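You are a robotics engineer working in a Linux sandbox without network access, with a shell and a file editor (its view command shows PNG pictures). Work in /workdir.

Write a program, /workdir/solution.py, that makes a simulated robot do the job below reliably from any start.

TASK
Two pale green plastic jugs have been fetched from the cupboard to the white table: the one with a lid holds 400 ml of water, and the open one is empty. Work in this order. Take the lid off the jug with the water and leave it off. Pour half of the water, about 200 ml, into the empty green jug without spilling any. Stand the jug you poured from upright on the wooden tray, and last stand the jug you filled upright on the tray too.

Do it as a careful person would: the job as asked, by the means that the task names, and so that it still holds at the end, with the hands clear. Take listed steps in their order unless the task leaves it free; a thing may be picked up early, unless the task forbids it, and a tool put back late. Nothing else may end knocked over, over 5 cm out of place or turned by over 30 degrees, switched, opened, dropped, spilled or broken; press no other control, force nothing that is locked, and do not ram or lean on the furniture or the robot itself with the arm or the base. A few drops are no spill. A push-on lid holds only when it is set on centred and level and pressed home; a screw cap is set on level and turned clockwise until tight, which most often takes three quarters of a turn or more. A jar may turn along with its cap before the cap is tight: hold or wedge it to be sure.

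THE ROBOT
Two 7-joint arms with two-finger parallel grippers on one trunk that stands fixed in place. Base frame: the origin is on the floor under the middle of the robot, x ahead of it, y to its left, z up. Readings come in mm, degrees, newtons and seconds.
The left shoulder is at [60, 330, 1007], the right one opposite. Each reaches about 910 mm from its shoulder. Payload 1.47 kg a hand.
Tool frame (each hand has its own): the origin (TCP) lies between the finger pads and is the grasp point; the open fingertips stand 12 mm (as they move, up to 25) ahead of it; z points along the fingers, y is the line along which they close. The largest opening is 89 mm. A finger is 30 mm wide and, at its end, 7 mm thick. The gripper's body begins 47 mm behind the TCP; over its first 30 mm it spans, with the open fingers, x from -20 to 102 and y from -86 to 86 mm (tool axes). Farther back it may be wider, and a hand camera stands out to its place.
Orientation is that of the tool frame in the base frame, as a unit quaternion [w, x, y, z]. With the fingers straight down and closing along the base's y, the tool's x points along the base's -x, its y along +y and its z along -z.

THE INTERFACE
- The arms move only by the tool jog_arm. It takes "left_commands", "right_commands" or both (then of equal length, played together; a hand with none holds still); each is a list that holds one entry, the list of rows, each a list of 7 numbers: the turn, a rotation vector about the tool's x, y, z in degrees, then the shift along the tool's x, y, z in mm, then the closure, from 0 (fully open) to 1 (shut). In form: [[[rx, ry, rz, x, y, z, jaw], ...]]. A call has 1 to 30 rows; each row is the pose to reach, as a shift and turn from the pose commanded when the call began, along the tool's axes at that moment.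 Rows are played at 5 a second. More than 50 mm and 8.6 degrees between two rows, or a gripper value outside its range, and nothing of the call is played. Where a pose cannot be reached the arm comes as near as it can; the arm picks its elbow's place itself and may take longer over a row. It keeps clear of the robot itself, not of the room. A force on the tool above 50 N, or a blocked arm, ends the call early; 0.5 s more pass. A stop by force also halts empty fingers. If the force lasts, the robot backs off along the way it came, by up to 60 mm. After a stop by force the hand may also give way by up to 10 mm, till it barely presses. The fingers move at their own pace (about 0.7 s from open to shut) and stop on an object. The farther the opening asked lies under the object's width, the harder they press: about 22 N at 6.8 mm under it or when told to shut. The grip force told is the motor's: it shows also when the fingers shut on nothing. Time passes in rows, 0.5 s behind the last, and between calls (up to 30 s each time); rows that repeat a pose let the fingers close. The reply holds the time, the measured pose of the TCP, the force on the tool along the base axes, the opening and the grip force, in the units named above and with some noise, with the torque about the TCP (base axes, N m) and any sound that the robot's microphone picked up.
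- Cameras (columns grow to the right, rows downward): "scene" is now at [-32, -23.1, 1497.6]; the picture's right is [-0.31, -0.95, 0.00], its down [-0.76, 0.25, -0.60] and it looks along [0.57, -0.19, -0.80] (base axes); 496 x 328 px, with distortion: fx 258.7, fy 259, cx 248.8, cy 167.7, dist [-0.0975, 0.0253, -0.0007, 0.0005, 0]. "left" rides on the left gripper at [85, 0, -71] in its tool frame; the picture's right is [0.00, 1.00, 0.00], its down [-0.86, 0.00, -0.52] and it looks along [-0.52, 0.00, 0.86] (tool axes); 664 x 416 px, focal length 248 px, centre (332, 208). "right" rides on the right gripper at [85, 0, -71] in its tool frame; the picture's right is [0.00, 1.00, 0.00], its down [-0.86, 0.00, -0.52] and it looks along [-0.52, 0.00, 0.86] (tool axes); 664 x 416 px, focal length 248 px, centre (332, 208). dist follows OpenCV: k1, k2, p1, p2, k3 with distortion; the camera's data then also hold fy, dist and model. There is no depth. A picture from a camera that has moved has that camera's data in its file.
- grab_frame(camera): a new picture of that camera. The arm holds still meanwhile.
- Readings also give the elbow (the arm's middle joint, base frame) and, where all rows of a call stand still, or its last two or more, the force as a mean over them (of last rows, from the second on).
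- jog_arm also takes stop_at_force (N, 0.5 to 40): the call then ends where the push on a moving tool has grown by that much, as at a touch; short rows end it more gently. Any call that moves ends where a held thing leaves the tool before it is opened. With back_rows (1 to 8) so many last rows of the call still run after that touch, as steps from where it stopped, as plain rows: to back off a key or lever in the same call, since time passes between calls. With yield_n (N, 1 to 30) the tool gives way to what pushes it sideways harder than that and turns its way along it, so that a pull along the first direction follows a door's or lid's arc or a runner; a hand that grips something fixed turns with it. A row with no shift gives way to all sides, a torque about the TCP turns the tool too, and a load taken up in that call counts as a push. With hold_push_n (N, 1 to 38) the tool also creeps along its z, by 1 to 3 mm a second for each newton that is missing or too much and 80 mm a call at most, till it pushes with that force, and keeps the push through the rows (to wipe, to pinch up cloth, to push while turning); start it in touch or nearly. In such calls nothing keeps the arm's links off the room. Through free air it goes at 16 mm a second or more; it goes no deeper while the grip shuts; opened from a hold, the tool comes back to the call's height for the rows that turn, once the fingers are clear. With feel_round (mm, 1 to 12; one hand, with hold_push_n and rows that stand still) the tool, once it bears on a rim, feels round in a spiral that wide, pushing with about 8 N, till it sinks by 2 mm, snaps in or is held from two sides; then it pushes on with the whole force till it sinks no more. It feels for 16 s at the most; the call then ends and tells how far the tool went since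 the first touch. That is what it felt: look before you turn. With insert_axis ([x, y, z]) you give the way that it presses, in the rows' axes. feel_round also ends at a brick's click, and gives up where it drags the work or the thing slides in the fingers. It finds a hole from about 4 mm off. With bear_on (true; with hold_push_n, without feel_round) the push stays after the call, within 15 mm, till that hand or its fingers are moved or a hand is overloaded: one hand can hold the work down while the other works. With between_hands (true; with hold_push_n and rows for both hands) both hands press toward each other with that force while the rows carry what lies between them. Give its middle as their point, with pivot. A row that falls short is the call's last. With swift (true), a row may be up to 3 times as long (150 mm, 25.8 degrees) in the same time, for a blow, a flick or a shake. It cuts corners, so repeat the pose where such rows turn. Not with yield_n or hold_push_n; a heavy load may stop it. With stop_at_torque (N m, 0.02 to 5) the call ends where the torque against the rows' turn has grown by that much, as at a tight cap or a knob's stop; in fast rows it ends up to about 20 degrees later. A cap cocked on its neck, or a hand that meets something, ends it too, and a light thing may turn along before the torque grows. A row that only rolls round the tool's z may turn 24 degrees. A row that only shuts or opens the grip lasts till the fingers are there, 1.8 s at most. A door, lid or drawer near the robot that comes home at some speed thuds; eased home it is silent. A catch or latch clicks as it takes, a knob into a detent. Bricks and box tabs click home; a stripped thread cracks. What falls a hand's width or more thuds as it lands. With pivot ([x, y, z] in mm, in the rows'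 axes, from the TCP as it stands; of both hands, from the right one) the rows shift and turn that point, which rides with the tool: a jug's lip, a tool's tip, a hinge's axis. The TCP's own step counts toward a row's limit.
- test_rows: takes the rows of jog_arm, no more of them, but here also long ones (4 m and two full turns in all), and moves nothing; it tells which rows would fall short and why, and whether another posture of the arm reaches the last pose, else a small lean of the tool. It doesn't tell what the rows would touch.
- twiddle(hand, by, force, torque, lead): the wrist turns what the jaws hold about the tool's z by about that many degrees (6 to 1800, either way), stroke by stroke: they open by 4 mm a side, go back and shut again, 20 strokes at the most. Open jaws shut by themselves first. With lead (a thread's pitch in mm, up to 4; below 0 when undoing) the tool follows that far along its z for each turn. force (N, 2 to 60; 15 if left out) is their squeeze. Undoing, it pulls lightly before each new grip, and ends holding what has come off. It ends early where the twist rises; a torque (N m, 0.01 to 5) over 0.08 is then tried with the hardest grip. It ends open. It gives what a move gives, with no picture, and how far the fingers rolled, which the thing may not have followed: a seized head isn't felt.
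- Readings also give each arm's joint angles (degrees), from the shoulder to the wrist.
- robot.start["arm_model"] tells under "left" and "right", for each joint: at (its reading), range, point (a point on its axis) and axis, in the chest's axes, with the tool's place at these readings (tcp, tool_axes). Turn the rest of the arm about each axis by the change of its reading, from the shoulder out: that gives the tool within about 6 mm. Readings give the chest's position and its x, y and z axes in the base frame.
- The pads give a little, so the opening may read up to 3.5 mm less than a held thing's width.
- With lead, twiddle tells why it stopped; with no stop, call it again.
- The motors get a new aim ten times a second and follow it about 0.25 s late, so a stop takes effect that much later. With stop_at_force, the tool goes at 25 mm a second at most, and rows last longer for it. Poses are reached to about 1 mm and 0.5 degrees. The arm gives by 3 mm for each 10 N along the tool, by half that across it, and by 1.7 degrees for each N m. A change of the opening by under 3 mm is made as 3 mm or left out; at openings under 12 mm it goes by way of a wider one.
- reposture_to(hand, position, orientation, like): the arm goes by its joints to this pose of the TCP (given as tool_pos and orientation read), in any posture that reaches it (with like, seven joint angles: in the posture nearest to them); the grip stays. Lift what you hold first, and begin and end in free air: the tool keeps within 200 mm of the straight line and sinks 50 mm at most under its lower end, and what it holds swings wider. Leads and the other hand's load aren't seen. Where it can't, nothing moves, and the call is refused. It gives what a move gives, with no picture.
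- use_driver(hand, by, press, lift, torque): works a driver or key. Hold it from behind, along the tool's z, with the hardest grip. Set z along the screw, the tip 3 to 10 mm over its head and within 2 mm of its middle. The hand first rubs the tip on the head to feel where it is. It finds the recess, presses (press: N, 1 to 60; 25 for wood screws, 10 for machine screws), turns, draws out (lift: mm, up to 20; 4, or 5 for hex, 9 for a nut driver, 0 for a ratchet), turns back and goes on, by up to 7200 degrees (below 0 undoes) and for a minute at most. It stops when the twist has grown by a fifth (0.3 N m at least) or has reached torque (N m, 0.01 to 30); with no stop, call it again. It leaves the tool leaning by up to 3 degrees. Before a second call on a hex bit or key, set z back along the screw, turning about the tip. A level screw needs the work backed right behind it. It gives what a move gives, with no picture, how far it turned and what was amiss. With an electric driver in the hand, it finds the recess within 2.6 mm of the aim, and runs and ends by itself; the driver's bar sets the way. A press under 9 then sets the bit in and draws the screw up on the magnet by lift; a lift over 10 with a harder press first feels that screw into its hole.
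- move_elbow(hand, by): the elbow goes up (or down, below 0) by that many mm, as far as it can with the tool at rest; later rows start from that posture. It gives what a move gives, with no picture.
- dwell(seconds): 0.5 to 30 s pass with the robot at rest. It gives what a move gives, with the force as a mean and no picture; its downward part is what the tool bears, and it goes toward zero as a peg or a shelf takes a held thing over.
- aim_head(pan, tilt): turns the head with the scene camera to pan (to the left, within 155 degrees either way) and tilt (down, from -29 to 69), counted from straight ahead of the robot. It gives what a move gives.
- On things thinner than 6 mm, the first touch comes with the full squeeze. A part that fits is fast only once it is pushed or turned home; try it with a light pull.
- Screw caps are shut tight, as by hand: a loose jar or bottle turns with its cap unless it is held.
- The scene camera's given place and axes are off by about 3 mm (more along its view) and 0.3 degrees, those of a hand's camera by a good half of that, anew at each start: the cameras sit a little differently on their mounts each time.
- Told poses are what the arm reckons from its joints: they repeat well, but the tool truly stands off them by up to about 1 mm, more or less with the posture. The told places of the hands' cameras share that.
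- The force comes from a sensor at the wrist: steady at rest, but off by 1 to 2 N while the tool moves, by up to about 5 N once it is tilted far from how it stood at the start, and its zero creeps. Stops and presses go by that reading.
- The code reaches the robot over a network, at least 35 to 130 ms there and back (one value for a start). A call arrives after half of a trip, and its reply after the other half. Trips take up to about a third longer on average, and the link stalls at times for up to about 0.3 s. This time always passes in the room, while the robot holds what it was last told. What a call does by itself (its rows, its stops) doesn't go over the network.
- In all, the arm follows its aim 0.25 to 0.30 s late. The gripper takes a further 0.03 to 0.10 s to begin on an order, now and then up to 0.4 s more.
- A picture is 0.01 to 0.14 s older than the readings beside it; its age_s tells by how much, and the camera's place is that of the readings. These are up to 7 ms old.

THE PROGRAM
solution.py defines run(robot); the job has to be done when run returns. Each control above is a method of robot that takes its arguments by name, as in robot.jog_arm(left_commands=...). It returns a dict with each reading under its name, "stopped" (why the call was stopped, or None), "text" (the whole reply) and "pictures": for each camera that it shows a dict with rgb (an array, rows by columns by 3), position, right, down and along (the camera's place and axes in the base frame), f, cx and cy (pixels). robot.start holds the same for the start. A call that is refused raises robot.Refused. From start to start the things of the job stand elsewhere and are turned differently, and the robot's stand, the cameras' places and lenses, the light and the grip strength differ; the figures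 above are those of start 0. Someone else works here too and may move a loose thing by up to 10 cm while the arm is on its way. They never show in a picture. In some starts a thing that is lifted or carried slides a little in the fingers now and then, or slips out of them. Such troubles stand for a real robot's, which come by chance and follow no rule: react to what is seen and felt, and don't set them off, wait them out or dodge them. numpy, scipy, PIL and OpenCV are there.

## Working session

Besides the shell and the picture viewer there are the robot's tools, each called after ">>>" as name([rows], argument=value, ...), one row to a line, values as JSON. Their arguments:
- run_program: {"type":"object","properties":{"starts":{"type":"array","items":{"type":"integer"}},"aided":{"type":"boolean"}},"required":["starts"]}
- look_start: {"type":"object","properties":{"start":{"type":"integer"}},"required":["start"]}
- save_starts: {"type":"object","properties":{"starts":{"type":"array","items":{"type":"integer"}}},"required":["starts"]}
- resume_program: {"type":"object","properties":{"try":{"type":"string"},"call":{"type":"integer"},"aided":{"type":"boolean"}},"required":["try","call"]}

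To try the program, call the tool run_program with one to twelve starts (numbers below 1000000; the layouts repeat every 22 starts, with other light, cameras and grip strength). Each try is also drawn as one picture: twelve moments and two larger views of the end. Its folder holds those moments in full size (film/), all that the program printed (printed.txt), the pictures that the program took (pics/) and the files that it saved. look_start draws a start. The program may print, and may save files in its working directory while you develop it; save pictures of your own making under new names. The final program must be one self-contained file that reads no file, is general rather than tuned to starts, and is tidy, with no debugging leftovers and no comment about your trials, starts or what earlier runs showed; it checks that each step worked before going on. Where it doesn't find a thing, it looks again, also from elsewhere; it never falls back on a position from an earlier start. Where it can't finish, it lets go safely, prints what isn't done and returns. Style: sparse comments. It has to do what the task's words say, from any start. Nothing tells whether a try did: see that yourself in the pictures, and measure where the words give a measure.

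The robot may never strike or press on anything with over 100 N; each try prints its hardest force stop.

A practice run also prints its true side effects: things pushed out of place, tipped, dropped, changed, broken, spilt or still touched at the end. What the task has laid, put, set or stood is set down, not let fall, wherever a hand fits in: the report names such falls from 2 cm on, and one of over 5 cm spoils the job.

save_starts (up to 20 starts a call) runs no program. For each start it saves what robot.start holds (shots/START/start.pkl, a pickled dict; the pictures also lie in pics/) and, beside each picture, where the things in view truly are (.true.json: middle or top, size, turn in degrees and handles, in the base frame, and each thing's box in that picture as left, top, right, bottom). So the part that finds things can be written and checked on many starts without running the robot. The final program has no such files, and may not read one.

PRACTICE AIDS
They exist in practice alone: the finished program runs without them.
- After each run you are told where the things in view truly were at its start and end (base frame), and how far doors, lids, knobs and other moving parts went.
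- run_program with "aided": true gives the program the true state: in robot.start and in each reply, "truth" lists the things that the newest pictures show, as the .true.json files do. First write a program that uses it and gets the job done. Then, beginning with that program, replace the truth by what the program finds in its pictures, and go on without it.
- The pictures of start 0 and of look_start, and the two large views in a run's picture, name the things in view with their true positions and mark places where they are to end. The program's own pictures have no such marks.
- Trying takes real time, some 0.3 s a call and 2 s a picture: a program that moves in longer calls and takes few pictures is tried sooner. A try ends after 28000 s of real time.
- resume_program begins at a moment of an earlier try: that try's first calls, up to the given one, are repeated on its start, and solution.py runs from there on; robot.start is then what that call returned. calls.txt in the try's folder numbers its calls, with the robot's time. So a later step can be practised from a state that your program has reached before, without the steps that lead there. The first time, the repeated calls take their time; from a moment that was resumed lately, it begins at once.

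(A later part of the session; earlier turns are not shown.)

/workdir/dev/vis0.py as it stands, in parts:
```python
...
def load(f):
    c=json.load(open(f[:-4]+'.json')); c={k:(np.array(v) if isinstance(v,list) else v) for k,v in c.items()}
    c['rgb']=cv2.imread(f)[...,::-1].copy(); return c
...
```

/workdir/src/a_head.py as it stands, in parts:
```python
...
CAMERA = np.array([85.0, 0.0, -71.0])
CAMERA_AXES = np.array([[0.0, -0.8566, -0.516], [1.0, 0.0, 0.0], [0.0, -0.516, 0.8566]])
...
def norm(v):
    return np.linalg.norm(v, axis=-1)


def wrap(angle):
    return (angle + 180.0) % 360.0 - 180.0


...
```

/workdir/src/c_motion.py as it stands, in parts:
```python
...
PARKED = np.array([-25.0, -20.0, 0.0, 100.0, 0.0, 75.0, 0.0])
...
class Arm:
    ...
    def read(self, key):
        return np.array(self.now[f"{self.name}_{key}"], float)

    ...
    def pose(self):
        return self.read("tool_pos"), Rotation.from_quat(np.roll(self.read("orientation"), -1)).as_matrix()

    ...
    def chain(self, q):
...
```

```bash
cd /workdir && cat src/c_motion.py; ls dev runs
```

```text
# ---------------------------------------------------------------- arms

WRIST_BALLS = np.array([[0, 0, -270, 48], [0, 0, -225, 48], [0, 0, -175, 45.0]])
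HAND_BALLS = np.array([[0, -18, -120, 40], [0, 18, -120, 40], [0, -24, -72, 32], [0, 24, -72, 32],
                       [-40, 0, -98, 26], [55, 0, -105, 15], [88, 0, -80, 30],
                       [0, -48, -40, 20], [0, 48, -40, 20], [0, 0, -15, 30], [0, 0, 8, 24.0]])
TRUNK_BALLS = np.vstack([balls([[60, y, z] for y in (-330, 330) for z in (790, 890)], 75),
                         balls([[-90, 0, z] for z in range(800, 1450, 90)], 60),
                         balls([[-80, 0, 1530]], 120)])
PARKED = np.array([-25.0, -20.0, 0.0, 100.0, 0.0, 75.0, 0.0])


def solid_gap(level, height):
    return (np.hypot(np.maximum(level, 0), np.maximum(height, 0))
            + np.minimum(np.maximum(level, height), 0))


def ball_gap(centres, radii, others, other_radii):
    square = ((centres ** 2).sum(-1)[..., None] + (others ** 2).sum(-1)[..., None, :]
              - 2 * centres @ np.swapaxes(others, -1, -2))
    return (np.sqrt(np.maximum(square, 0)) - radii[:, None] - other_radii).min((-1, -2))


class Room:
    """What an arm has to keep clear of. The hand and its load may come close to `near` things."""

    def __init__(self, things, tray, other_arm, near=()):
        self.tray, self.spheres = tray, np.vstack([TRUNK_BALLS, other_arm])
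        self.posts = np.array([post for t in things for post in t.posts()]).reshape(-1, 4)
        self.far = np.array([t not in near for t in things for _ in t.posts()], bool)

    def gap(self, centres, radii, close=False):
        posts = self.posts[self.far] if close else self.posts
        z = centres[..., 2]
        gaps = [solid_gap(norm(centres[..., :2] - post[:2]) - post[2], z - post[3]) for post in posts]
        if self.tray is not None:
            local = (centres - self.tray[:3]) @ spin(2, self.tray[3])
            out = np.abs(local[..., :2]) - TRAY_HALF + 6
            top = np.where(out[..., 1] > out[..., 0], TRAY_END, TRAY_SIDE)
            gaps.append(solid_gap(np.abs(solid_gap(out[..., 0], out[..., 1])) - 6, local[..., 2] - top))
            # The table behind the tray is taken to be full of tall things.
            gaps.append(solid_gap(self.tray[0] + TRAY_HALF[0] + 15 - centres[..., 0], z - TABLE - 270))
        return (np.min(gaps, 0) - radii).min(-1) if gaps else np.full(len(centres), 1e3)


class Arm:
    def __init__(self, robot, name):
        self.robot, self.name = robot, name
        start = robot.start
        model = start["arm_model"][name]
        origin, axes = np.array(start["chest position"]), np.array(start["chest axes"]).T
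        self.zero = np.array(model["at"])
        self.low, self.high = np.array(model["range"]).T
        self.points = np.array(model["point"]) @ axes.T + origin
        self.axes = np.array(model["axis"]) @ axes.T
        self.axes /= norm(self.axes)[:, None]
        self.cross = np.array([np.cross(np.eye(3), a) for a in self.axes])
        self.tcp = axes @ model["tcp"] + origin
        tool = axes @ np.array(model["tool_axes"]).T
        self.tool = frame(tool[:, 2], tool[:, 0])
        self.to_elbow = np.sign(self.axes[4] @ (self.points[3] - self.points[4]))
        self.rng = np.random.default_rng(1)
        self.jaw, self.held, self.grip, self.weight = 0.0, None, None, 0.0
        self.now = start
        self.aim = self.pose()

    def read(self, key):
        return np.array(self.now[f"{self.name}_{key}"], float)

    @property
    def q(self):
        return self.read("joint angles")

    def pose(self):
        return self.read("tool_pos"), Rotation.from_quat(np.roll(self.read("orientation"), -1)).as_matrix()

    # The model works on many postures at once.

    def chain(self, q):
        angle = np.radians(q - self.zero)[..., None, None]
        turns = np.eye(3) + np.sin(angle) * self.cross + (1 - np.cos(angle)) * (self.cross @ self.cross)
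        R, shift = np.broadcast_to(np.eye(3), (len(q), 3, 3)), 0.0
        points, axes = np.empty((2, len(q), 7, 3))
        for j in range(7):
            points[:, j], axes[:, j] = R @ self.points[j] + shift, R @ self.axes[j]
            R = R @ turns[:, j]
            shift = points[:, j] - R @ self.points[j]
        return R @ self.tcp + shift, R @ self.tool, points, axes

    def solve(self, q, p, R, rounds):
        """Least joint motion toward the poses, as the arm itself moves; also which got there."""
        for i in range(rounds + 1):
            at, Q, points, axes = self.chain(q)
            error = np.hstack([(p - at) / 300, Rotation.from_matrix(R @ Q.transpose(0, 2, 1)).as_rotvec()])
            if i == rounds:
                return q, norm(error) < 0.006
            J = np.concatenate([np.cross(axes, at[:, None] - points) / 300, axes], 2)
            error /= np.maximum(1, 2 * norm(error))[:, None]
            step = J @ np.linalg.solve(J.transpose(0, 2, 1) @ J + 1e-3 * np.eye(6), error[..., None])
            q = np.clip(q + np.degrees(step[..., 0]), self.low, self.high)

    def spheres(self, q, load=None):
        """Centres and radii: 4 of the upper arm, 5 of the forearm, the wrist, the hand, the load."""
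        p, R, points, axes = self.chain(q)
        upper = [points[:, 1], (points[:, 1] + points[:, 2]) / 2, points[:, 2], points[:, 3]]
        fore = [points[:, 4] + axes[:, 4] * self.to_elbow * k for k in (330, 250, 165, 80, 0)]
        rest = np.vstack([WRIST_BALLS, HAND_BALLS] + ([] if load is None else [load]))
        centres = np.concatenate([np.stack(upper + fore, 1), p[:, None] + rest[:, :3] @ R.transpose(0, 2, 1)], 1)
        return centres, np.r_[90, 80, 80, 90, 62, 60, 65, 82, 75, rest[:, 3]]

    def outline(self, q=None):
        centres, radii = self.spheres(np.atleast_2d(self.q if q is None else q))
        return np.column_stack([centres.reshape(-1, 3), np.tile(radii, len(centres))])

    def ease(self, q, room, load=None):
        """1 or more where a posture has room to spare, 0 at a joint's end or a touch."""
        c, r = self.spheres(q, load)
        hand, end = 9 + len(WRIST_BALLS), 9 + len(WRIST_BALLS) + len(HAND_BALLS)
        terms = [np.minimum(q - self.low, self.high - q).min(1) / 25,
                 room.gap(c[:, 2:hand], r[2:hand]) / 40,
                 (c[:, 2:hand, 2] - r[2:hand] - TABLE - 40).min(1) / 40,
                 room.gap(c[:, hand:end], r[hand:end], True) / 25,
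                 (c[:, hand:end, 2] - r[hand:end] - TABLE).min(1) / 25,
                 ball_gap(c[:, 2:end], r[2:end], room.spheres[:, :3], room.spheres[:, 3]) / 30,
                 ball_gap(c[:, 7:], r[7:], c[:, :2], r[:2]) / 30,
                 ball_gap(c[:, hand:], r[hand:], c[:, 2:7], r[2:7]) / 30]
        if load is not None:
            terms += [room.gap(c[:, end:], r[end:], True) / 15,
                      ball_gap(c[:, end:], r[end:], room.spheres[:, :3], room.spheres[:, 3]) / 15]
        return np.minimum(np.min(terms, 0), 1.5)

    def postures(self, p, R, room, keep):
        """The easiest postures for the given poses: which pose, its joints and its ease."""
        seeds = self.rng.uniform(self.low, self.high, (len(p), 7)) * [0.6, 0.7, 0.7, 0.9, 0.9, 0.7, 0.9]
        q, reached = self.solve(seeds, p, R, 22)
        ease = np.where(reached, self.ease(q, room), -9)
        best = np.argsort(-np.minimum(ease, 1) + self.rng.uniform(0, 0.1, len(q)))[:keep]
        return best, q[best], ease[best]

    def follow(self, q, p, R, room, load=None):
        """Predicts the joints along paths of tool poses; gives them and the least ease on the way."""
        worst, track = np.full(len(q), 1.5), []
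        at, Q = self.chain(q)[:2]
        p, R = np.broadcast_to(p, (len(q),) + p.shape[-2:]), np.broadcast_to(R, (len(q),) + R.shape[-3:])
        for i in range(p.shape[1]):
            turned = np.degrees(np.arccos(np.clip(((Q * R[:, i]).sum((1, 2)) - 1) / 2, -1, 1)))
            step = norm(p[:, i] - at) / 4 + turned + 0.5
            at, Q, before = p[:, i], R[:, i], q
            q, reached = self.solve(q, at, Q, 3)
            smooth = (3.5 - np.abs(q - before).max(1) / step) / 1.8
            worst = np.min([worst, self.ease(q, room, load), np.where(reached, smooth, -9)], 0)
            track.append(q)
        return np.stack(track, 1), worst

    # Moves of the real arm.

    def rows(self, p, R):
        p0, R0 = self.aim
        turns = np.degrees(Rotation.from_matrix(R0.T @ R).as_rotvec())
        return {f"{self.name}_commands": [np.column_stack([turns, (p - p0) @ R0, np.full(len(p), self.jaw)]).tolist()]}

    def can_follow(self, p, R):
        pick = np.unique(np.linspace(0, len(p) - 1, 28).astype(int))
        return f"{self.name} hand would fall short" not in self.robot.test_rows(**self.rows(p[pick], R[pick]))

    def play(self, p, R, **options):
        """Plays rows; gives False if the call was stopped."""
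        self.now = self.robot.jog_arm(**self.rows(p, R), **options)
        at, Q = self.pose()
        short = norm(at - p[-1]) > 8 or norm(turn_between(Q, R[-1])) > 3.5
        stopped = bool(self.now["stopped"])
        self.aim = (at, Q) if stopped or short else (p[-1], R[-1])
        if self.held is not None and not self.has(self.grip.width):
            raise Lost(f"the {self.held.name} slipped out of the fingers")
        if short and not stopped:
            raise Failure(f"the {self.name} arm fell short of its way")
        return not stopped

    def has(self, width):
        return abs(self.read("finger_gap") - width) < 4

    def glide(self, p, R, speed=110.0, rate=20.0, **options):
        """Eases along a dense path of poses, blended in from where the tool now is."""
        fade = np.linspace(1, 0, len(p))[:, None]
        p = p + fade * (self.aim[0] - p[0])
        turns = (Rotation.from_rotvec(fade * Rotation.from_matrix(self.aim[1] @ R[0].T).as_rotvec())
                 * Rotation.from_matrix(R))
        angles = np.degrees((turns[1:] * turns[:-1].inv()).magnitude())
        time = np.r_[0, np.cumsum(np.maximum(norm(np.diff(p, axis=0)) / speed, angles / rate) + 1e-4)]
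        calls = int(np.ceil(time[-1] / 5.8))
        t = np.linspace(0, 1, max(int(np.ceil(time[-1] / calls * 5)), 3) + 1)[1:]
        for call in range(calls):
            at = np.minimum((call + t * t * (3 - 2 * t)) / calls, 1) * time[-1]
            rows = np.column_stack([np.interp(at, time, axis) for axis in p.T])
            if not self.play(rows, Slerp(time, turns)(at).as_matrix(), **options):
                return False
        return True

    def trace(self, grip, keys, **options):
        for a, b in zip(keys, keys[1:]):
            if not self.glide(*grip.tool(np.linspace(a, b, 25)), **options):
                raise Failure(f"the {self.name} hand was stopped: {self.now['stopped']}")

    def shift(self, step, **options):
        p, R = self.aim
        return self.glide(np.array([p, p + step]), np.array([R, R]), **options)

    def open_to(self, gap):
        self.jaw = float(np.clip(1 - gap / 88.8, 0, 1))
        self.play(self.aim[0][None], self.aim[1][None])

    def downward(self):
        self.now = self.robot.dwell(seconds=0.5)
        return -self.read("mean force")[2]

    def weigh(self, count):
        """The mean downward force. Friction in the reading differs after each move, so it averages."""
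        p, R = self.aim
        side = heading(np.degrees(np.arctan2(R[1, 2], R[0, 2])) + 180)
        forces = []
        for i in range(count):
            self.play(np.array([p + side * 4 * ((i + 1) % 2)] * 4), np.array([R] * 4))
            forces.append(-self.read("mean force")[2])
        return float(np.mean(forces))

    def travel(self, goal, room):
        """Goes to a posture by the joints, on the shortest way that is clear."""
        for attempt in range(6):
            q = self.q
            if np.abs(goal - q).max() < 3:
                return
            spread = self.rng.uniform(0, 1, (160, 1)) * self.rng.normal(0, 55, (160, 7))
            spread[0] *= attempt > 0
            vias = np.clip((q + goal) / 2 + spread, self.low + 10, self.high - 10)
            vias[1::4] += self.rng.uniform(0.3, 1, (40, 1)) * (PARKED - vias[1::4])
            ways = between([q, vias, goal], [16, 16])
            ease = self.ease(ways.reshape(-1, 7), room).reshape(160, -1)
            ends = self.ease(np.array([q, goal]), room)
            allowance = np.maximum(1 - np.interp(np.arange(32), [-1, 4, 26, 31], [ends[0], 1, 1, ends[1]]), 0)
            ease = np.minimum((ease + allowance).min(1), 1)
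            best = np.argmax(ease - (norm(vias - q) + norm(goal - vias)) / 1500)
            if ease[best] < 0.35:
                continue
            try:
                for target in ([vias[best]] if best or attempt else []) + [goal]:
                    self.reposture(target)
            except self.robot.Refused:
                continue
        if np.abs(goal - self.q).max() > 8:
            raise Failure(f"the {self.name} arm found no clear way")

    def reposture(self, goal):
        # In short hops, so that the arm stays on the line that was checked.
        hops = int(np.ceil((np.abs(goal - self.q) / [45, 45, 60, 45, 70, 60, 120]).max()))
        for q in np.linspace(self.q, goal, hops + 1)[1:]:
            p, R = self.chain(q[None])[:2]
            self.now = self.robot.reposture_to(
                hand=self.name, position=p[0].tolist(), like=q.tolist(),
                orientation=np.roll(Rotation.from_matrix(R[0]).as_quat(), 1).tolist())
            self.aim = self.pose()
            if self.now["stopped"]:
                raise Failure(f"the {self.name} arm was stopped: {self.now['stopped']}")
dev:
base.py
e1.py
e2.py
e3.py
e4.py
e5.py
e6.py
e7.py
kin0.py
mont.py
t1.py
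t2.py
tv.py
vis0.py

runs:
003_start7
004_start7
005_start7
006_start7
007_start7
008_start7
009_start7
010_start7
011_start7
012_start3
```

```bash
cd /workdir && cat dev/base.py; cat dev/e7.py; cat dev/tv.py; cat dev/e6.py
```

```text
import math
import numpy as np
import cv2
from scipy.spatial.transform import Rotation as Rot

UP = np.array([0.0, 0.0, 1.0])

def unit(v):
    v = np.asarray(v, float)
    return v / np.linalg.norm(v)

def hdir(deg):
    return np.array([math.cos(math.radians(deg)), math.sin(math.radians(deg)), 0.0])

def turn(axis, deg):
    return Rot.from_rotvec(unit(axis) * math.radians(deg)).as_matrix()

def frame(z, x):
    z = unit(z); x = unit(np.asarray(x, float) - z * np.dot(x, z))
    return np.column_stack([x, np.cross(z, x), z])

def q2m(q):
    return Rot.from_quat([q[1], q[2], q[3], q[0]]).as_matrix()

def m2q(R):
    x, y, z, w = Rot.from_matrix(R).as_quat()
    return [float(w), float(x), float(y), float(z)]

class Bot:
    def __init__(s, robot):
        s.r = robot; s.last = robot.start; s.jaw = {'left': 0.0, 'right': 0.0}
        s.cmd = {h: s.pose(h) for h in ('left', 'right')}
        for h in s.jaw:
            if s.last[h + '_gripper_force'] > 5: s.jaw[h] = 1.0
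    def pose(s, h):
        return np.array(s.last[h + '_tool_pos']), q2m(s.last[h + '_orientation'])
    def path(s, h, poses, jaw=None, v=30, w=6, hold=0, **kw):
        if jaw is not None: s.jaw[h] = jaw
        p0, R0 = s.cmd[h]; seq = []
        for p1, R1 in poses:
            p1 = np.asarray(p1, float)
            rv = Rot.from_matrix(R0.T @ R1).as_rotvec()
            n = max(1, int(math.ceil(max(np.linalg.norm(p1 - p0) / v, np.degrees(np.linalg.norm(rv)) / w))))
            for i in range(1, n + 1):
                seq.append((p0 + (p1 - p0) * i / n, R0 @ Rot.from_rotvec(rv * i / n).as_matrix()))
            p0, R0 = p1, R1
        seq += [seq[-1]] * hold
        for i in range(0, len(seq), 30):
            p0, R0 = s.cmd[h]
            rows = [[*map(float, np.degrees(Rot.from_matrix(R0.T @ R).as_rotvec())), *map(float, R0.T @ (p - p0)), s.jaw[h]] for p, R in seq[i:i + 30]]
            s.last = s.r.jog_arm(**{h + '_commands': [rows]}, **kw)
            s.cmd[h] = seq[i:i + 30][-1]
            if s.last['stopped']:
                print('STOP', s.last['stopped']); s.cmd[h] = s.pose(h); return False
        return True
    def go(s, h, p, R=None, **kw):
        return s.path(h, [(p, s.cmd[h][1] if R is None else R)], **kw)
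    def grip(s, h, jaw):
        return s.go(h, *s.cmd[h], jaw=jaw)
    def repost(s, h, p, R, like=None):
        kw = {} if like is None else {'like': [float(a) for a in like]}
        s.last = s.r.reposture_to(hand=h, position=[float(a) for a in p], orientation=m2q(R), **kw)
        s.cmd[h] = (np.array(p, float), R)
    def show(s, h, tag=''):
        L = s.last; p, R = s.pose(h)
        e = np.degrees(Rot.from_matrix(R @ s.cmd[h][1].T).as_rotvec())
        print(tag, 't', L['clock'], 'p', p, 'err', np.round(p - s.cmd[h][0], 1), np.round(e, 1), 'F', L[h + '_contact_force'], 'T', L[h + '_ft_torque'], 'gap', L[h + '_finger_gap'], L[h + '_gripper_force'], 'q', L[h + '_joint angles'])
    def truth(s):
        for t in s.last.get('truth', []): print('   ', {k: v for k, v in t.items() if k != 'box'})
def run(robot):
    b = Bot(robot); L, H = 'left', 'right'
    np.set_printoptions(precision=2, suppress=True, linewidth=200)
    b.go(H, [450, -300, 1050]); p0, R0 = b.cmd[H]
    piv = p0 + [0, 0, -160]
    for rate in (0.05, 0.1, 0.2, 0.33, 0.5):
        f = []
        for k in list(range(1, 7)) + list(range(5, -1, -1)):
            Q = turn([1, 0, 0], k)
            b.path(H, [(piv + Q @ (p0 - piv), Q @ R0)], w=rate + 1e-3, hold=3); f.append(b.last[H + '_mean force'])
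        f = np.array(f); print(rate, b.last['clock'], f[:, 2], np.diff(f, axis=0).std(0))
import pickle,json,time,sys
exec(open('src/a_head.py').read()+open('src/b_vision.py').read())
np.set_printoptions(precision=1,suppress=True,linewidth=170)
ims=[]
for i in range(26):
    s=pickle.load(open(f'shots/{i}/start.pkl','rb'))
    T=json.load(open(f'shots/{i}/pics/000_scene.true.json'))['things']
    J=[np.r_[(np.array(t['centre'])-19.5*heading(t['yaw']-90))[:2],t['yaw']-90] for t in T if t['name']=='jug']
    tr=[t for t in T if t['name']=='tray'][0]
    out=[]
    for cams in (['scene'],['scene','left','right']):
        t0=time.time(); V=[View(s['pictures'][c]) for c in cams]
        F=find_jugs(V,HANDLE_PARTS+BODY_PARTS,(560,-50),(300,550),most=3)
        o=[]
        for f,sure in F:
            j=min(J,key=lambda j:norm(j[:2]-f[:2])); o.append(f"{f[0]-j[0]:.0f},{f[1]-j[1]:.0f},{wrap(f[3]-j[2]):.0f}{'' if sure else '?'} g{lid_colour(V,f):.2f}")
        t=find_tray(V); o.append('T None' if t is None else f"T {t[0]-tr['top'][0]:.0f},{t[1]-tr['top'][1]:.0f},{wrap(t[3]-tr['yaw']-90):.0f}")
        out.append(' | '.join(o).ljust(56)+f' {time.time()-t0:.1f}s')
    print(i,*out,sep='   ')
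def run(robot):
    print('arm_model' in robot.start)
    b = Bot(robot); L, H = 'left', 'right'
    def w(t=4, h=L):
        b.last = robot.dwell(seconds=t); return b.last[h + '_mean force']
    print('lid', w(6, H))
    b.go(H, [600, -380, 1020]); b.go(H, [600, -380, 785]); b.go(H, [600, -380, 760], stop_at_force=2, v=5); b.grip(H, 0.5); b.go(H, [600, -380, 1020]); print('none', w(6, H))
    b.go(H, [640, -330, 960], frame([-0.1, 0.5, -1], [-0.3, -1, 0]) if 0 else frame([-0.45, 0.75, -0.5], UP)); b.show(H)
    d = hdir(-139); u = -d; t = np.cross(UP, u)
    cA = np.array([512.5, -261.5, 710]); cB = np.array([524.5, -17.8, 710])
    p0, R0 = b.cmd[L]; lip0 = cA + 57 * u + 173 * UP
    def pose(lip, th):
        Q = turn(t, th); return lip + Q @ (p0 - lip0), Q @ R0
    def at(th):
        return pose(cB - 15 * u + UP * (173 + 10 + 38 * math.tan(math.radians(90 - max(th, 45)))), th)
    b.path(L, [pose(lip0 + 50 * UP, 0)], v=5); print('up', w(6)); b.show(L)
    b.path(L, [pose(cB - 90 * u + UP * 230, 0)], v=12); print('up', w(6)); b.show(L)
    b.path(L, [pose(cB - 90 * u + UP * 230 + (75 * u) * k / 10, 4.5 * k) for k in range(1, 11)] + [at(45)], w=2.5, v=10); print(45, w()); b.show(L)
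    for th in [52, 56, 58, 60, 62, 64, 66, 68, 70, 72]:
        b.path(L, [at(th)], w=0.7); f1 = w(2); f2 = w(2); print(th, f1, f2, b.last['left_ft_torque'], b.last.get('sound'))
        if th in (62, 66, 72):
            b.last = robot.grab_frame(camera=H); print('   ', [(t['name'], t['centre'], t['yaw'], t['tilt']) for t in b.last['truth'] if 'jug' == t['name']])
    b.path(L, [at(k) for k in range(70, 44, -5)], w=2); print(45, w()); b.show(L)
    b.path(L, [pose(cB - 90 * u + UP * 230 + (75 * u) * k / 10, 4.5 * k) for k in range(10, -1, -1)], w=2.5, v=10); print('up', w(6)); b.show(L)
    b.last = robot.grab_frame(camera=H); print('   ', [(t['name'], t['centre'], t['yaw'], t['tilt']) for t in b.last['truth'] if 'jug' == t['name']])
```

View /workdir/start0/pics/000_scene.png

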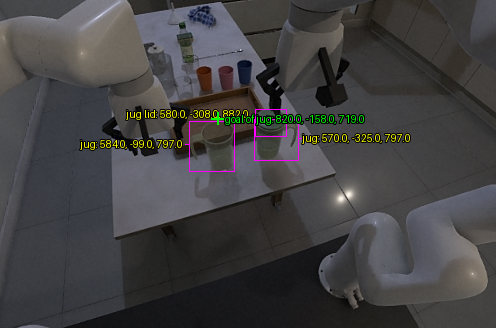

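```bash
cd /workdir && python3 - <<'E'
import pickle,json,numpy as np
s=pickle.load(open('shots/0/start.pkl','rb'))
print(s.keys())
print(json.dumps(s['arm_model'])[:3000])
print(open('shots/0/pics/'+[f for f in __import__('os').listdir('shots/0/pics') if 'scene.true' in f][0]).read())
E
```

```text
dict_keys(['stopped', 'text', 'clock', 'left_tool_pos', 'left_orientation', 'left_contact_force', 'left_ft_torque', 'left_finger_gap', 'left_gripper_force', 'left_joint angles', 'left_elbow', 'right_tool_pos', 'right_orientation', 'right_contact_force', 'right_ft_torque', 'right_finger_gap', 'right_gripper_force', 'right_joint angles', 'right_elbow', 'chest position', 'chest axes', 'head pan, tilt', 'pictures', 'arm_model'])
{"left": {"at": [39.63, -8.46, 1.02, 105.31, 0.15, 83.19, -139.38], "range": [[-175.0, 175.0], [-116.0, 118.0], [-175.0, 175.0], [-3.0, 181.0], [-175.0, 175.0], [-95.0, 178.0], [-175.0, 175.0]], "point": [[60.0, 330.0, 0.0], [60.0, 330.0, 0.0], [26.8, 357.5, 289.8], [66.2, 323.7, 297.5], [331.2, 96.1, 333.7], [331.2, 96.1, 333.7], [388.8, 46.7, 236.6]], "axis": [[0.0, 0.0, -1.0], [0.6378, 0.7702, 0.0], [0.1133, -0.0939, -0.9891], [0.6513, 0.7588, 0.0026], [-0.7536, 0.6464, 0.1192], [0.651, 0.759, 0.0], [0.0005, -0.0004, 1.0]], "slides": [false, false, false, false, false, false, false], "tcp": [388.8, 46.7, 86.8], "tool_axes": [[-1.0, -0.0001, 0.0005], [-0.0001, 1.0, 0.0004], [-0.0005, 0.0004, -1.0]]}, "right": {"at": [65.57, -40.72, -23.61, 110.09, -15.87, 107.47, -137.61], "range": [[-175.0, 175.0], [-116.0, 118.0], [-175.0, 175.0], [-3.0, 181.0], [-175.0, 175.0], [-95.0, 178.0], [-175.0, 175.0]], "point": [[60.0, -330.0, 0.0], [60.0, -330.0, 0.0], [-19.0, -504.0, 222.1], [15.2, -479.5, 253.5], [254.3, -290.3, 427.6], [254.3, -290.3, 427.6], [310.5, -239.0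, 330.7]], "axis": [[0.0, 0.0, 1.0], [-0.9105, 0.4136, 0.0], [-0.2698, -0.5939, 0.7579], [-0.7087, 0.6553, 0.2613], [0.7049, 0.6423, 0.3009], [-0.6737, 0.739, 0.0004], [0.0003, 0.0008, -1.0]], "slides": [false, false, false, false, false, false, false], "tcp": [310.6, -238.9, 180.9], "tool_axes": [[-1.0, 0.0007, -0.0003], [0.0007, 1.0, 0.0008], [0.0003, 0.0008, -1.0]]}}
{"time_s": 0.0, "things": [{"name": "jug", "centre": [570.0, -325.0, 797.0], "size": [106.0, 155.0, 173.0], "yaw": -30.0, "tilt": 0, "foot_top_z": [710.0, 883.0], "handles": [[534.0, -388.0, 821.0]], "box": [254, 119, 298, 160]}, {"name": "jug", "centre": [584.0, -99.0, 797.0], "size": [106.0, 155.0, 173.0], "yaw": 176.0, "tilt": 0, "foot_top_z": [710.0, 883.0], "handles": [[590.0, -26.0, 821.0]], "box": [189, 121, 234, 171]}, {"name": "tray", "top": [820.0, -158.0, 719.0], "size": [368.0, 248.0], "yaw": -90.0}, {"name": "jug lid", "centre": [580.0, -308.0, 882.0], "size": [105.0, 105.0, 52.0], "yaw": -30.0, "tilt": 0, "foot_top_z": [857.0, 908.0], "handles": [[580.0, -308.0, 902.0]], "box": [255, 109, 286, 136]}]}
```

```bash
cd /workdir && cat runs/011_start7/printed.txt | cut -c1-330; cat runs/010_start7/printed.txt | cut -c1-330 | head -40
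```

```text
0 36.0 [-0.4  -0.38 -0.39 -0.41 -0.42 -0.42 -0.42 -0.4  -0.41 -0.38 -0.4  -0.38 -0.41 -0.42] [-0.44  0.26 -0.4 ] [0.07 0.02 0.01]
1 65.2 [-0.4  -0.4  -0.38 -0.38 -0.39 -0.42 -0.46 -0.44 -0.43 -0.45 -0.44 -0.44 -0.43 -0.41] [-0.48  0.13 -0.42] [0.02 0.02 0.03]
3 94.5 [ 0.02 -0.07 -0.29 -0.15 -0.28 -0.18 -0.02  0.07 -0.44 -0.05 -0.17 -0.23  0.13  0.16] [-0.13 -0.18 -0.11] [0.15 0.13 0.17]
8 123.8 [ 0.15  0.11 -0.08  0.09  0.08 -0.22 -0.2  -0.1  -0.29  0.01  0.12  0.33  0.08 -0.2 ] [-0.18 -0.2  -0.01] [0.19 0.17 0.17]
20 158.7 [ 0.04  0.26  0.    0.21 -0.01 -0.21  0.54 -0.01  0.28  0.06  0.17  0.1   0.01 -0.3 ] [-0.12 -0.16  0.08] [0.21 0.16 0.2 ]
rows 178.5 [-0.32 -0.03  0.24  0.07 -0.09  0.04  0.13 -0.01 -0.05 -0.53 -0.07 -0.03 -0.06 -0.07] [-0.08 -0.02 -0.06] [0.16 0.18 0.18]
creep 334.2 [[ 0.01  0.07  0.13  0.13  0.08  0.06  0.06  0.14  0.18  0.21]
 [ 0.14  0.15  0.12  0.08  0.07  0.06  0.05  0.06  0.04  0.13]
 [-0.09 -0.04  0.02  0.07  0.05  0.1   0.1   0.07  0.04 -0.05]]
True
lid [-0.21, -0.21, -0.61]
STOP stopped in row 4 (right hand): the force on the tool changed by as much as was asked; the commanded pose now lies on the row's line, as far along as the tool got
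none [-0.1, -0.25, 0.22]
 t 94.2 p [ 636.  -333.2  963.2] err [-4.  -3.2  3.2] [-3.7  0.8 -4.5] F [-0.6, -0.2, 0.2] T [-0.02, -0.06, -0.07] gap 44.4 0.0 q [149.3, -74.8, -115.1, 27.3, -7.5, 119.8, -104.7]
up [1.06, 0.38, -4.52]
 t 103.4 p [ 432.6 -310.5  879.4] err [ 0.   0.1 -0.8] [-0.   0.  -0.1] F [1.1, 0.3, -4.6] T [-0.23, 0.49, -0.11] gap 8.8 27.1 q [32.4, 44.7, 32.6, 90.4, -115.0, 20.3, 101.0]
up [0.91, 0.25, -4.84]
 t 113.6 p [ 333.5 -163.4  886.9] err [-0.2 -0.1 -0.3] [-0.   0.  -0.1] F [1.0, 0.3, -5.0] T [-0.28, 0.46, -0.11] gap 8.8 28.1 q [18.0, 14.5, 43.0, 128.8, -136.5, 20.8, 135.7]
45 [1.23, 0.1, -4.7]
 t 123.4 p [ 395.  -109.9  998.9] err [-0.1  0.  -0.5] [-0.2 -0.1 -0.2] F [1.1, 0.0, -4.7] T [0.0, 0.2, -0.15] gap 8.8 28.2 q [-39.1, 48.4, 86.4, 122.7, -150.0, -1.1, 144.9]
52 [0.9, 0.01, -4.33] [0.88, -0.04, -4.36] [0.09, 0.15, -0.11] None
56 [1.19, -0.32, -4.64] [1.18, -0.31, -4.64] [0.07, 0.13, -0.18] None
58 [1.11, 0.08, -4.77] [1.14, 0.06, -4.73] [0.01, 0.09, -0.15] None
60 [0.96, -0.26, -4.62] [0.92, -0.25, -4.57] [0.09, 0.09, -0.16] None
62 [0.67, 0.31, -4.94] [0.66, 0.34, -4.92] [-0.01, 0.05, -0.11] None
    [('jug', [429.0, -101.0, 939.0], -49.0, 61), ('jug', [513.0, -2.0, 797.0], -144.0, 0)]
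64 [1.01, -0.01, -4.84] [1.0, -0.03, -4.81] [0.09, 0.07, -0.16] None
66 [1.15, 0.52, -4.91] [1.16, 0.49, -4.79] [0.01, 0.05, -0.17] None
    [('jug', [431.0, -100.0, 944.0], -49.0, 65), ('jug', [513.0, -2.0, 797.0], -144.0, 0)]
68 [1.47, -0.21, -4.46] [1.42, -0.22, -4.31] [0.02, 0.03, -0.2] None
70 [1.26, 0.28, -3.73] [1.28, 0.28, -3.59] [0.07, 0.04, -0.23] None
72 [1.05, 0.09, -3.2] [1.01, 0.11, -3.04] [0.06, 0.01, -0.13] None
    [('jug', [434.0, -97.0, 951.0], -49.0, 71), ('jug', [513.0, -2.0, 797.0], -144.0, 0)]
45 [1.04, -0.33, -2.75]
 t 197.9 p [ 395.9 -109.1  998.9] err [ 0.8  0.8 -0.5] [ 0.1 -0.2 -0.2] F [1.1, -0.4, -2.7] T [0.05, 0.16, -0.15] gap 8.8 27.5 q [-39.5, 49.4, 85.9, 123.5, -144.4, -0.7, 138.0]
up [0.84, 0.24, -3.09]
 t 209.5 p [ 334.6 -162.8  886.9] err [ 0.9  0.5 -0.3] [ 0.  -0.  -0.1] F [0.8, 0.2, -3.2] T [-0.19, 0.32, -0.1] gap 8.8 28.1 q [-4.9, 24.5, 67.1, 131.2, -132.5, 29.1, 122.5]
    [('jug', [400.0, -127.0, 853.0], -50.0, 1), ('jug', [513.0, -2.0, 797.0], -144.0, 0)]
```

```bash
cd /workdir && cat > dev/lib.py <<'E'
import pickle, json, time, sys, os
exec(open('src/a_head.py').read()+open('src/b_vision.py').read()+open('src/c_motion.py').read())
np.set_printoptions(precision=1,suppress=True,linewidth=190)
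class R0:
    def __init__(s,i): s.start=pickle.load(open(f'shots/{i}/start.pkl','rb'))
E
python3 - <<'E'
exec(open('dev/lib.py').read())
for i in (0,5):
  r=R0(i)
  for n in ('left','right'):
    a=Arm(r,n); p,R,pts,ax=a.chain(np.array([a.q,PARKED]))
    print(n,p,a.pose()[0],'cam',p[1]+R[1]@CAMERA,'along',R[1]@CAMERA_AXES[:,2]*10,'elbow',pts[1,3])
for i in range(22):
    r=R0(i); s=r.start; print(i,s['left_tool_pos'],s['right_tool_pos'],s['head pan, tilt'],s['left_joint angles'],s['right_joint angles'])
E
```

```text
left [[ 388.9   46.9 1094.3]
 [ 464.2  518.6 1244.6]] [ 388.7   46.7 1093.9] cam [ 506.8  538.5 1344.9] along [-1.  -0.4 -9.9] elbow [  13.9  308.5 1300.3]
right [[ 310.5 -238.9 1187.9]
 [ 464.3 -518.5 1244.6]] [ 310.8 -239.  1187.7] cam [ 507.  -538.4 1344.8] along [-1.   0.4 -9.9] elbow [  13.9 -308.5 1300.4]
left [[ 458.4   65.5 1185.3]
 [ 464.5  518.3 1244.6]] [ 458.8   65.7 1185.8] cam [ 507.1  538.2 1344.9] along [-1.  -0.4 -9.9] elbow [  13.8  308.4 1300.3]
right [[ 312.4 -236.5 1155.6]
 [ 464.2 -518.6 1244.6]] [ 312.  -236.4 1155.6] cam [ 506.8 -538.4 1344.9] along [-1.   0.4 -9.9] elbow [  13.7 -308.6 1300.3]
0 [388.7, 46.7, 1093.9] [310.8, -239.0, 1187.7] [-18.2, 53.4] [39.6, -8.5, 1.0, 105.3, 0.2, 83.2, -139.4] [65.6, -40.7, -23.6, 110.1, -15.9, 107.5, -137.6]
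1 [384.5, 73.4, 1181.4] [336.0, -200.7, 1170.2] [-18.0, 45.5] [40.2, -8.4, -1.6, 90.5, -0.2, 97.9, -141.5] [67.3, -34.5, -25.6, 109.9, -14.5, 101.5, -137.2]
2 [361.8, 150.3, 1149.6] [340.4, -193.7, 1223.9] [-12.1, 45.8] [68.8, -26.0, -27.2, 108.4, -11.6, 95.0, -136.9] [70.2, -28.3, -26.9, 96.0, -13.1, 109.2, -138.4]
3 [317.0, 47.1, 1176.6] [309.9, -239.4, 1150.0] [-16.6, 47.7] [38.3, -15.0, 7.6, 97.6, 1.9, 97.2, -134.1] [62.8, -43.6, -23.2, 118.6, -16.1, 102.1, -138.0]
4 [318.8, 36.7, 1161.0] [347.5, -305.9, 1153.4] [-14.7, 52.8] [39.1, -14.2, 7.7, 99.6, 1.9, 94.6, -133.2] [72.2, -48.7, -34.6, 114.1, -26.5, 107.2, -140.7]
5 [458.8, 65.7, 1185.8] [312.0, -236.4, 1155.6] [9.5, 61.4] [21.0, 5.5, 13.9, 74.2, -1.5, 100.5, -145.5] [63.2, -42.5, -23.4, 117.1, -15.9, 102.5, -138.0]
6 [382.0, 86.8, 1196.8] [350.5, -174.5, 1182.5] [1.6, 60.3] [39.9, -9.2, -2.3, 88.6, -0.5, 100.6, -142.5] [70.1, -28.7, -27.3, 104.0, -13.0, 101.5, -136.9]
7 [318.5, 36.4, 1141.6] [380.0, -265.8, 1115.1] [-6.1, 57.8] [40.6, -15.3, 6.6, 103.9, 1.7, 91.2, -133.0] [74.7, -43.0, -39.4, 117.7, -25.8, 97.2, -139.6]
8 [317.5, 43.1, 1183.6] [359.5, -291.2, 1124.6] [-7.2, 46.6] [69.6, -14.5, -17.2, 95.4, -4.3, 98.4, -127.7] [74.9, -49.3, -37.4, 118.4, -28.2, 102.6, -138.4]
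9 [390.6, 17.5, 1178.8] [303.0, -248.4, 1213.9] [-0.5, 51.0] [38.0, -0.2, 5.4, 82.1, 0.0, 98.3, -136.6] [68.0, -40.5, -23.7, 104.6, -16.4, 112.5, -137.0]
10 [390.7, -28.7, 1094.0] [348.3, -464.6, 1140.8] [-40.4, 52.6] [39.4, 2.1, 8.2, 93.6, -0.3, 84.3, -132.5] [-66.2, -33.9, 26.7, 114.6, 14.7, 96.2, 138.1]
11 [384.3, 76.8, 1122.9] [316.7, -230.4, 1209.0] [-2.5, 56.8] [44.7, -12.1, -5.7, 104.0, -1.2, 88.0, -141.1] [70.7, -37.9, -25.7, 104.0, -16.5, 110.3, -136.0]
12 [372.2, 121.2, 1146.7] [356.3, -162.4, 1153.1] [4.0, 43.4] [55.4, -18.8, -16.9, 105.4, -5.4, 92.6, -140.9] [61.4, -26.5, -22.3, 109.1, -9.8, 95.7, -139.8]
13 [391.8, 0.3, 1178.6] [363.4, -354.8, 1141.2] [-36.5, 42.1] [40.3, 2.4, 4.7, 79.0, -0.1, 98.6, -134.9] [-59.3, -41.3, 32.2, 115.8, 21.1, 100.1, 149.9]
14 [388.2, 49.2, 1093.9] [337.5, -198.6, 1125.1] [-15.6, 46.1] [41.3, -8.9, -0.7, 105.7, -0.1, 83.2, -139.3] [68.1, -37.7, -27.2, 119.2, -16.3, 95.1, -135.5]
15 [391.6, -1.3, 1119.8] [290.3, -262.7, 1182.6] [-27.8, 56.4] [39.7, -0.9, 5.2, 92.9, 0.1, 88.0, -135.1] [63.7, -46.2, -22.0, 113.7, -16.7, 109.5, -137.7]
16 [380.6, 92.7, 1211.8] [339.6, -194.6, 1122.9] [-20.2, 48.3] [35.1, -8.8, 1.2, 85.5, 0.2, 103.2, -143.7] [68.1, -37.0, -27.3, 119.2, -16.1, 94.3, -135.5]
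17 [390.9, 22.6, 1165.0] [430.3, -501.4, 1195.5] [-27.6, 47.3] [38.6, -2.0, 4.1, 86.5, 0.1, 95.5, -137.2] [-83.1, -13.5, 47.8, 87.6, 10.3, 101.6, 146.2]
18 [319.5, 26.4, 1175.0] [433.6, -469.9, 1125.1] [-25.7, 51.6] [43.0, -11.7, 5.4, 94.9, 1.1, 96.7, -131.6] [-70.7, -19.9, 40.1, 105.5, 12.7, 90.1, 147.7]
19 [383.3, 80.7, 1202.1] [357.3, -294.1, 1137.2] [5.3, 49.3] [44.3, -7.9, -5.8, 86.2, -0.8, 101.6, -141.6] [74.6, -48.6, -36.6, 116.2, -27.5, 104.4, -139.0]
20 [384.7, 71.6, 1125.8] [297.5, -254.9, 1180.6] [-15.7, 50.5] [44.4, -11.3, -5.1, 102.9, -1.0, 88.4, -140.6] [64.7, -44.8, -22.8, 113.3, -16.7, 108.4, -137.3]
21 [388.2, 50.1, 1094.3] [317.8, -229.1, 1164.5] [-3.5, 49.1] [39.2, -9.0, 1.1, 105.8, 0.2, 83.2, -139.7] [64.1, -40.3, -23.7, 114.4, -15.5, 103.0, -138.0]
```

```bash
cd /workdir && python3 - <<'E'
exec(open('dev/lib.py').read())
for i in range(22):
    T=json.load(open(f'shots/{i}/pics/000_scene.true.json'))['things']
    L=[t for t in T if t['name']=='jug lid'][0]; J=min([t for t in T if t['name']=='jug'],key=lambda t:norm(np.array(t['centre'])-L['centre']))
    print(i,wrap(L['yaw']-J['yaw']),end='; ')
print()
a=Arm(R0(0),'left')
for q in ([-25,-20,0,100,0,75,0],[-25,-20,0,100,0,75,90],[-25,-20,0,100,0,75,-90],[-25,-20,0,100,20,80,90],[-25,-20,0,100,-20,80,90],[-25,-20,0,100,20,80,-90],[-25,-20,0,100,-20,80,-90],[-25,-20,0,105,-15,90,-100],[-25,-20,0,105,15,90,100]):
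    p,R,pts,ax=a.chain(np.array([q],float)); cam=p[0]+R[0]@CAMERA; al=R[0]@CAMERA_AXES[:,2]
    print(q,p[0],'cam',cam,'hit',cam+al*(760-cam[2])/al[2],'right',R[0][:,1]*10)
E
```

```text
0 0.0; 1 0.0; 2 0.0; 3 0.0; 4 0.0; 5 0.0; 6 0.0; 7 0.0; 8 0.0; 9 0.0; 10 0.0; 11 0.0; 12 0.0; 13 0.0; 14 0.0; 15 0.0; 16 0.0; 17 0.0; 18 0.0; 19 0.0; 20 0.0; 21 0.0; 
[-25, -20, 0, 100, 0, 75, 0] [ 464.2  518.6 1244.6] cam [ 506.8  538.5 1344.9] hit [450.6 512.2 760. ] right [ 4.2 -9.1  0. ]
[-25, -20, 0, 100, 0, 75, 90] [ 464.3  518.5 1244.6] cam [ 401.2  582.8 1309. ] hit [787.5 360.3 760. ] right [8.2 3.8 4.2]
[-25, -20, 0, 100, 0, 75, -90] [ 464.3  518.6 1244.7] cam [ 473.1  428.9 1309. ] hit [550.9 867.8 760. ] right [-8.2 -3.8 -4.2]
[-25, -20, 0, 100, 20, 80, 90] [ 479.6  438.8 1243.9] cam [ 419.   525.1 1277.9] hit [915.2  -4.2 760. ] right [8.3 4.5 3.3]
[-25, -20, 0, 100, -20, 80, 90] [ 413.1  581.4 1243.9] cam [ 363.6  620.  1335.1] hit [591.7 592.2 760. ] right [8.8 3.4 3.3]
[-25, -20, 0, 100, 20, 80, -90] [ 479.6  439.  1243.9] cam [ 477.4  376.2 1335.1] hit [602.7 568.8 760. ] right [-8.3 -4.5 -3.3]
[-25, -20, 0, 100, -20, 80, -90] [ 413.2  581.5 1244. ] cam [ 440.3  479.7 1277.9] hit [ 353.7 1199.9  760. ] right [-8.8 -3.4 -3.3]
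[-25, -20, 0, 105, -15, 90, -100] [ 377.4  548.6 1176.6] cam [ 402.3  450.7 1222.1] hit [290.9 928.8 760. ] right [-9.6 -2.6 -0.4]
[-25, -20, 0, 105, 15, 90, 100] [ 431.4  432.6 1176.6] cam [ 372.4  514.6 1222.1] hit [667.1 122.  760. ] right [8.2 5.7 0.4]
```

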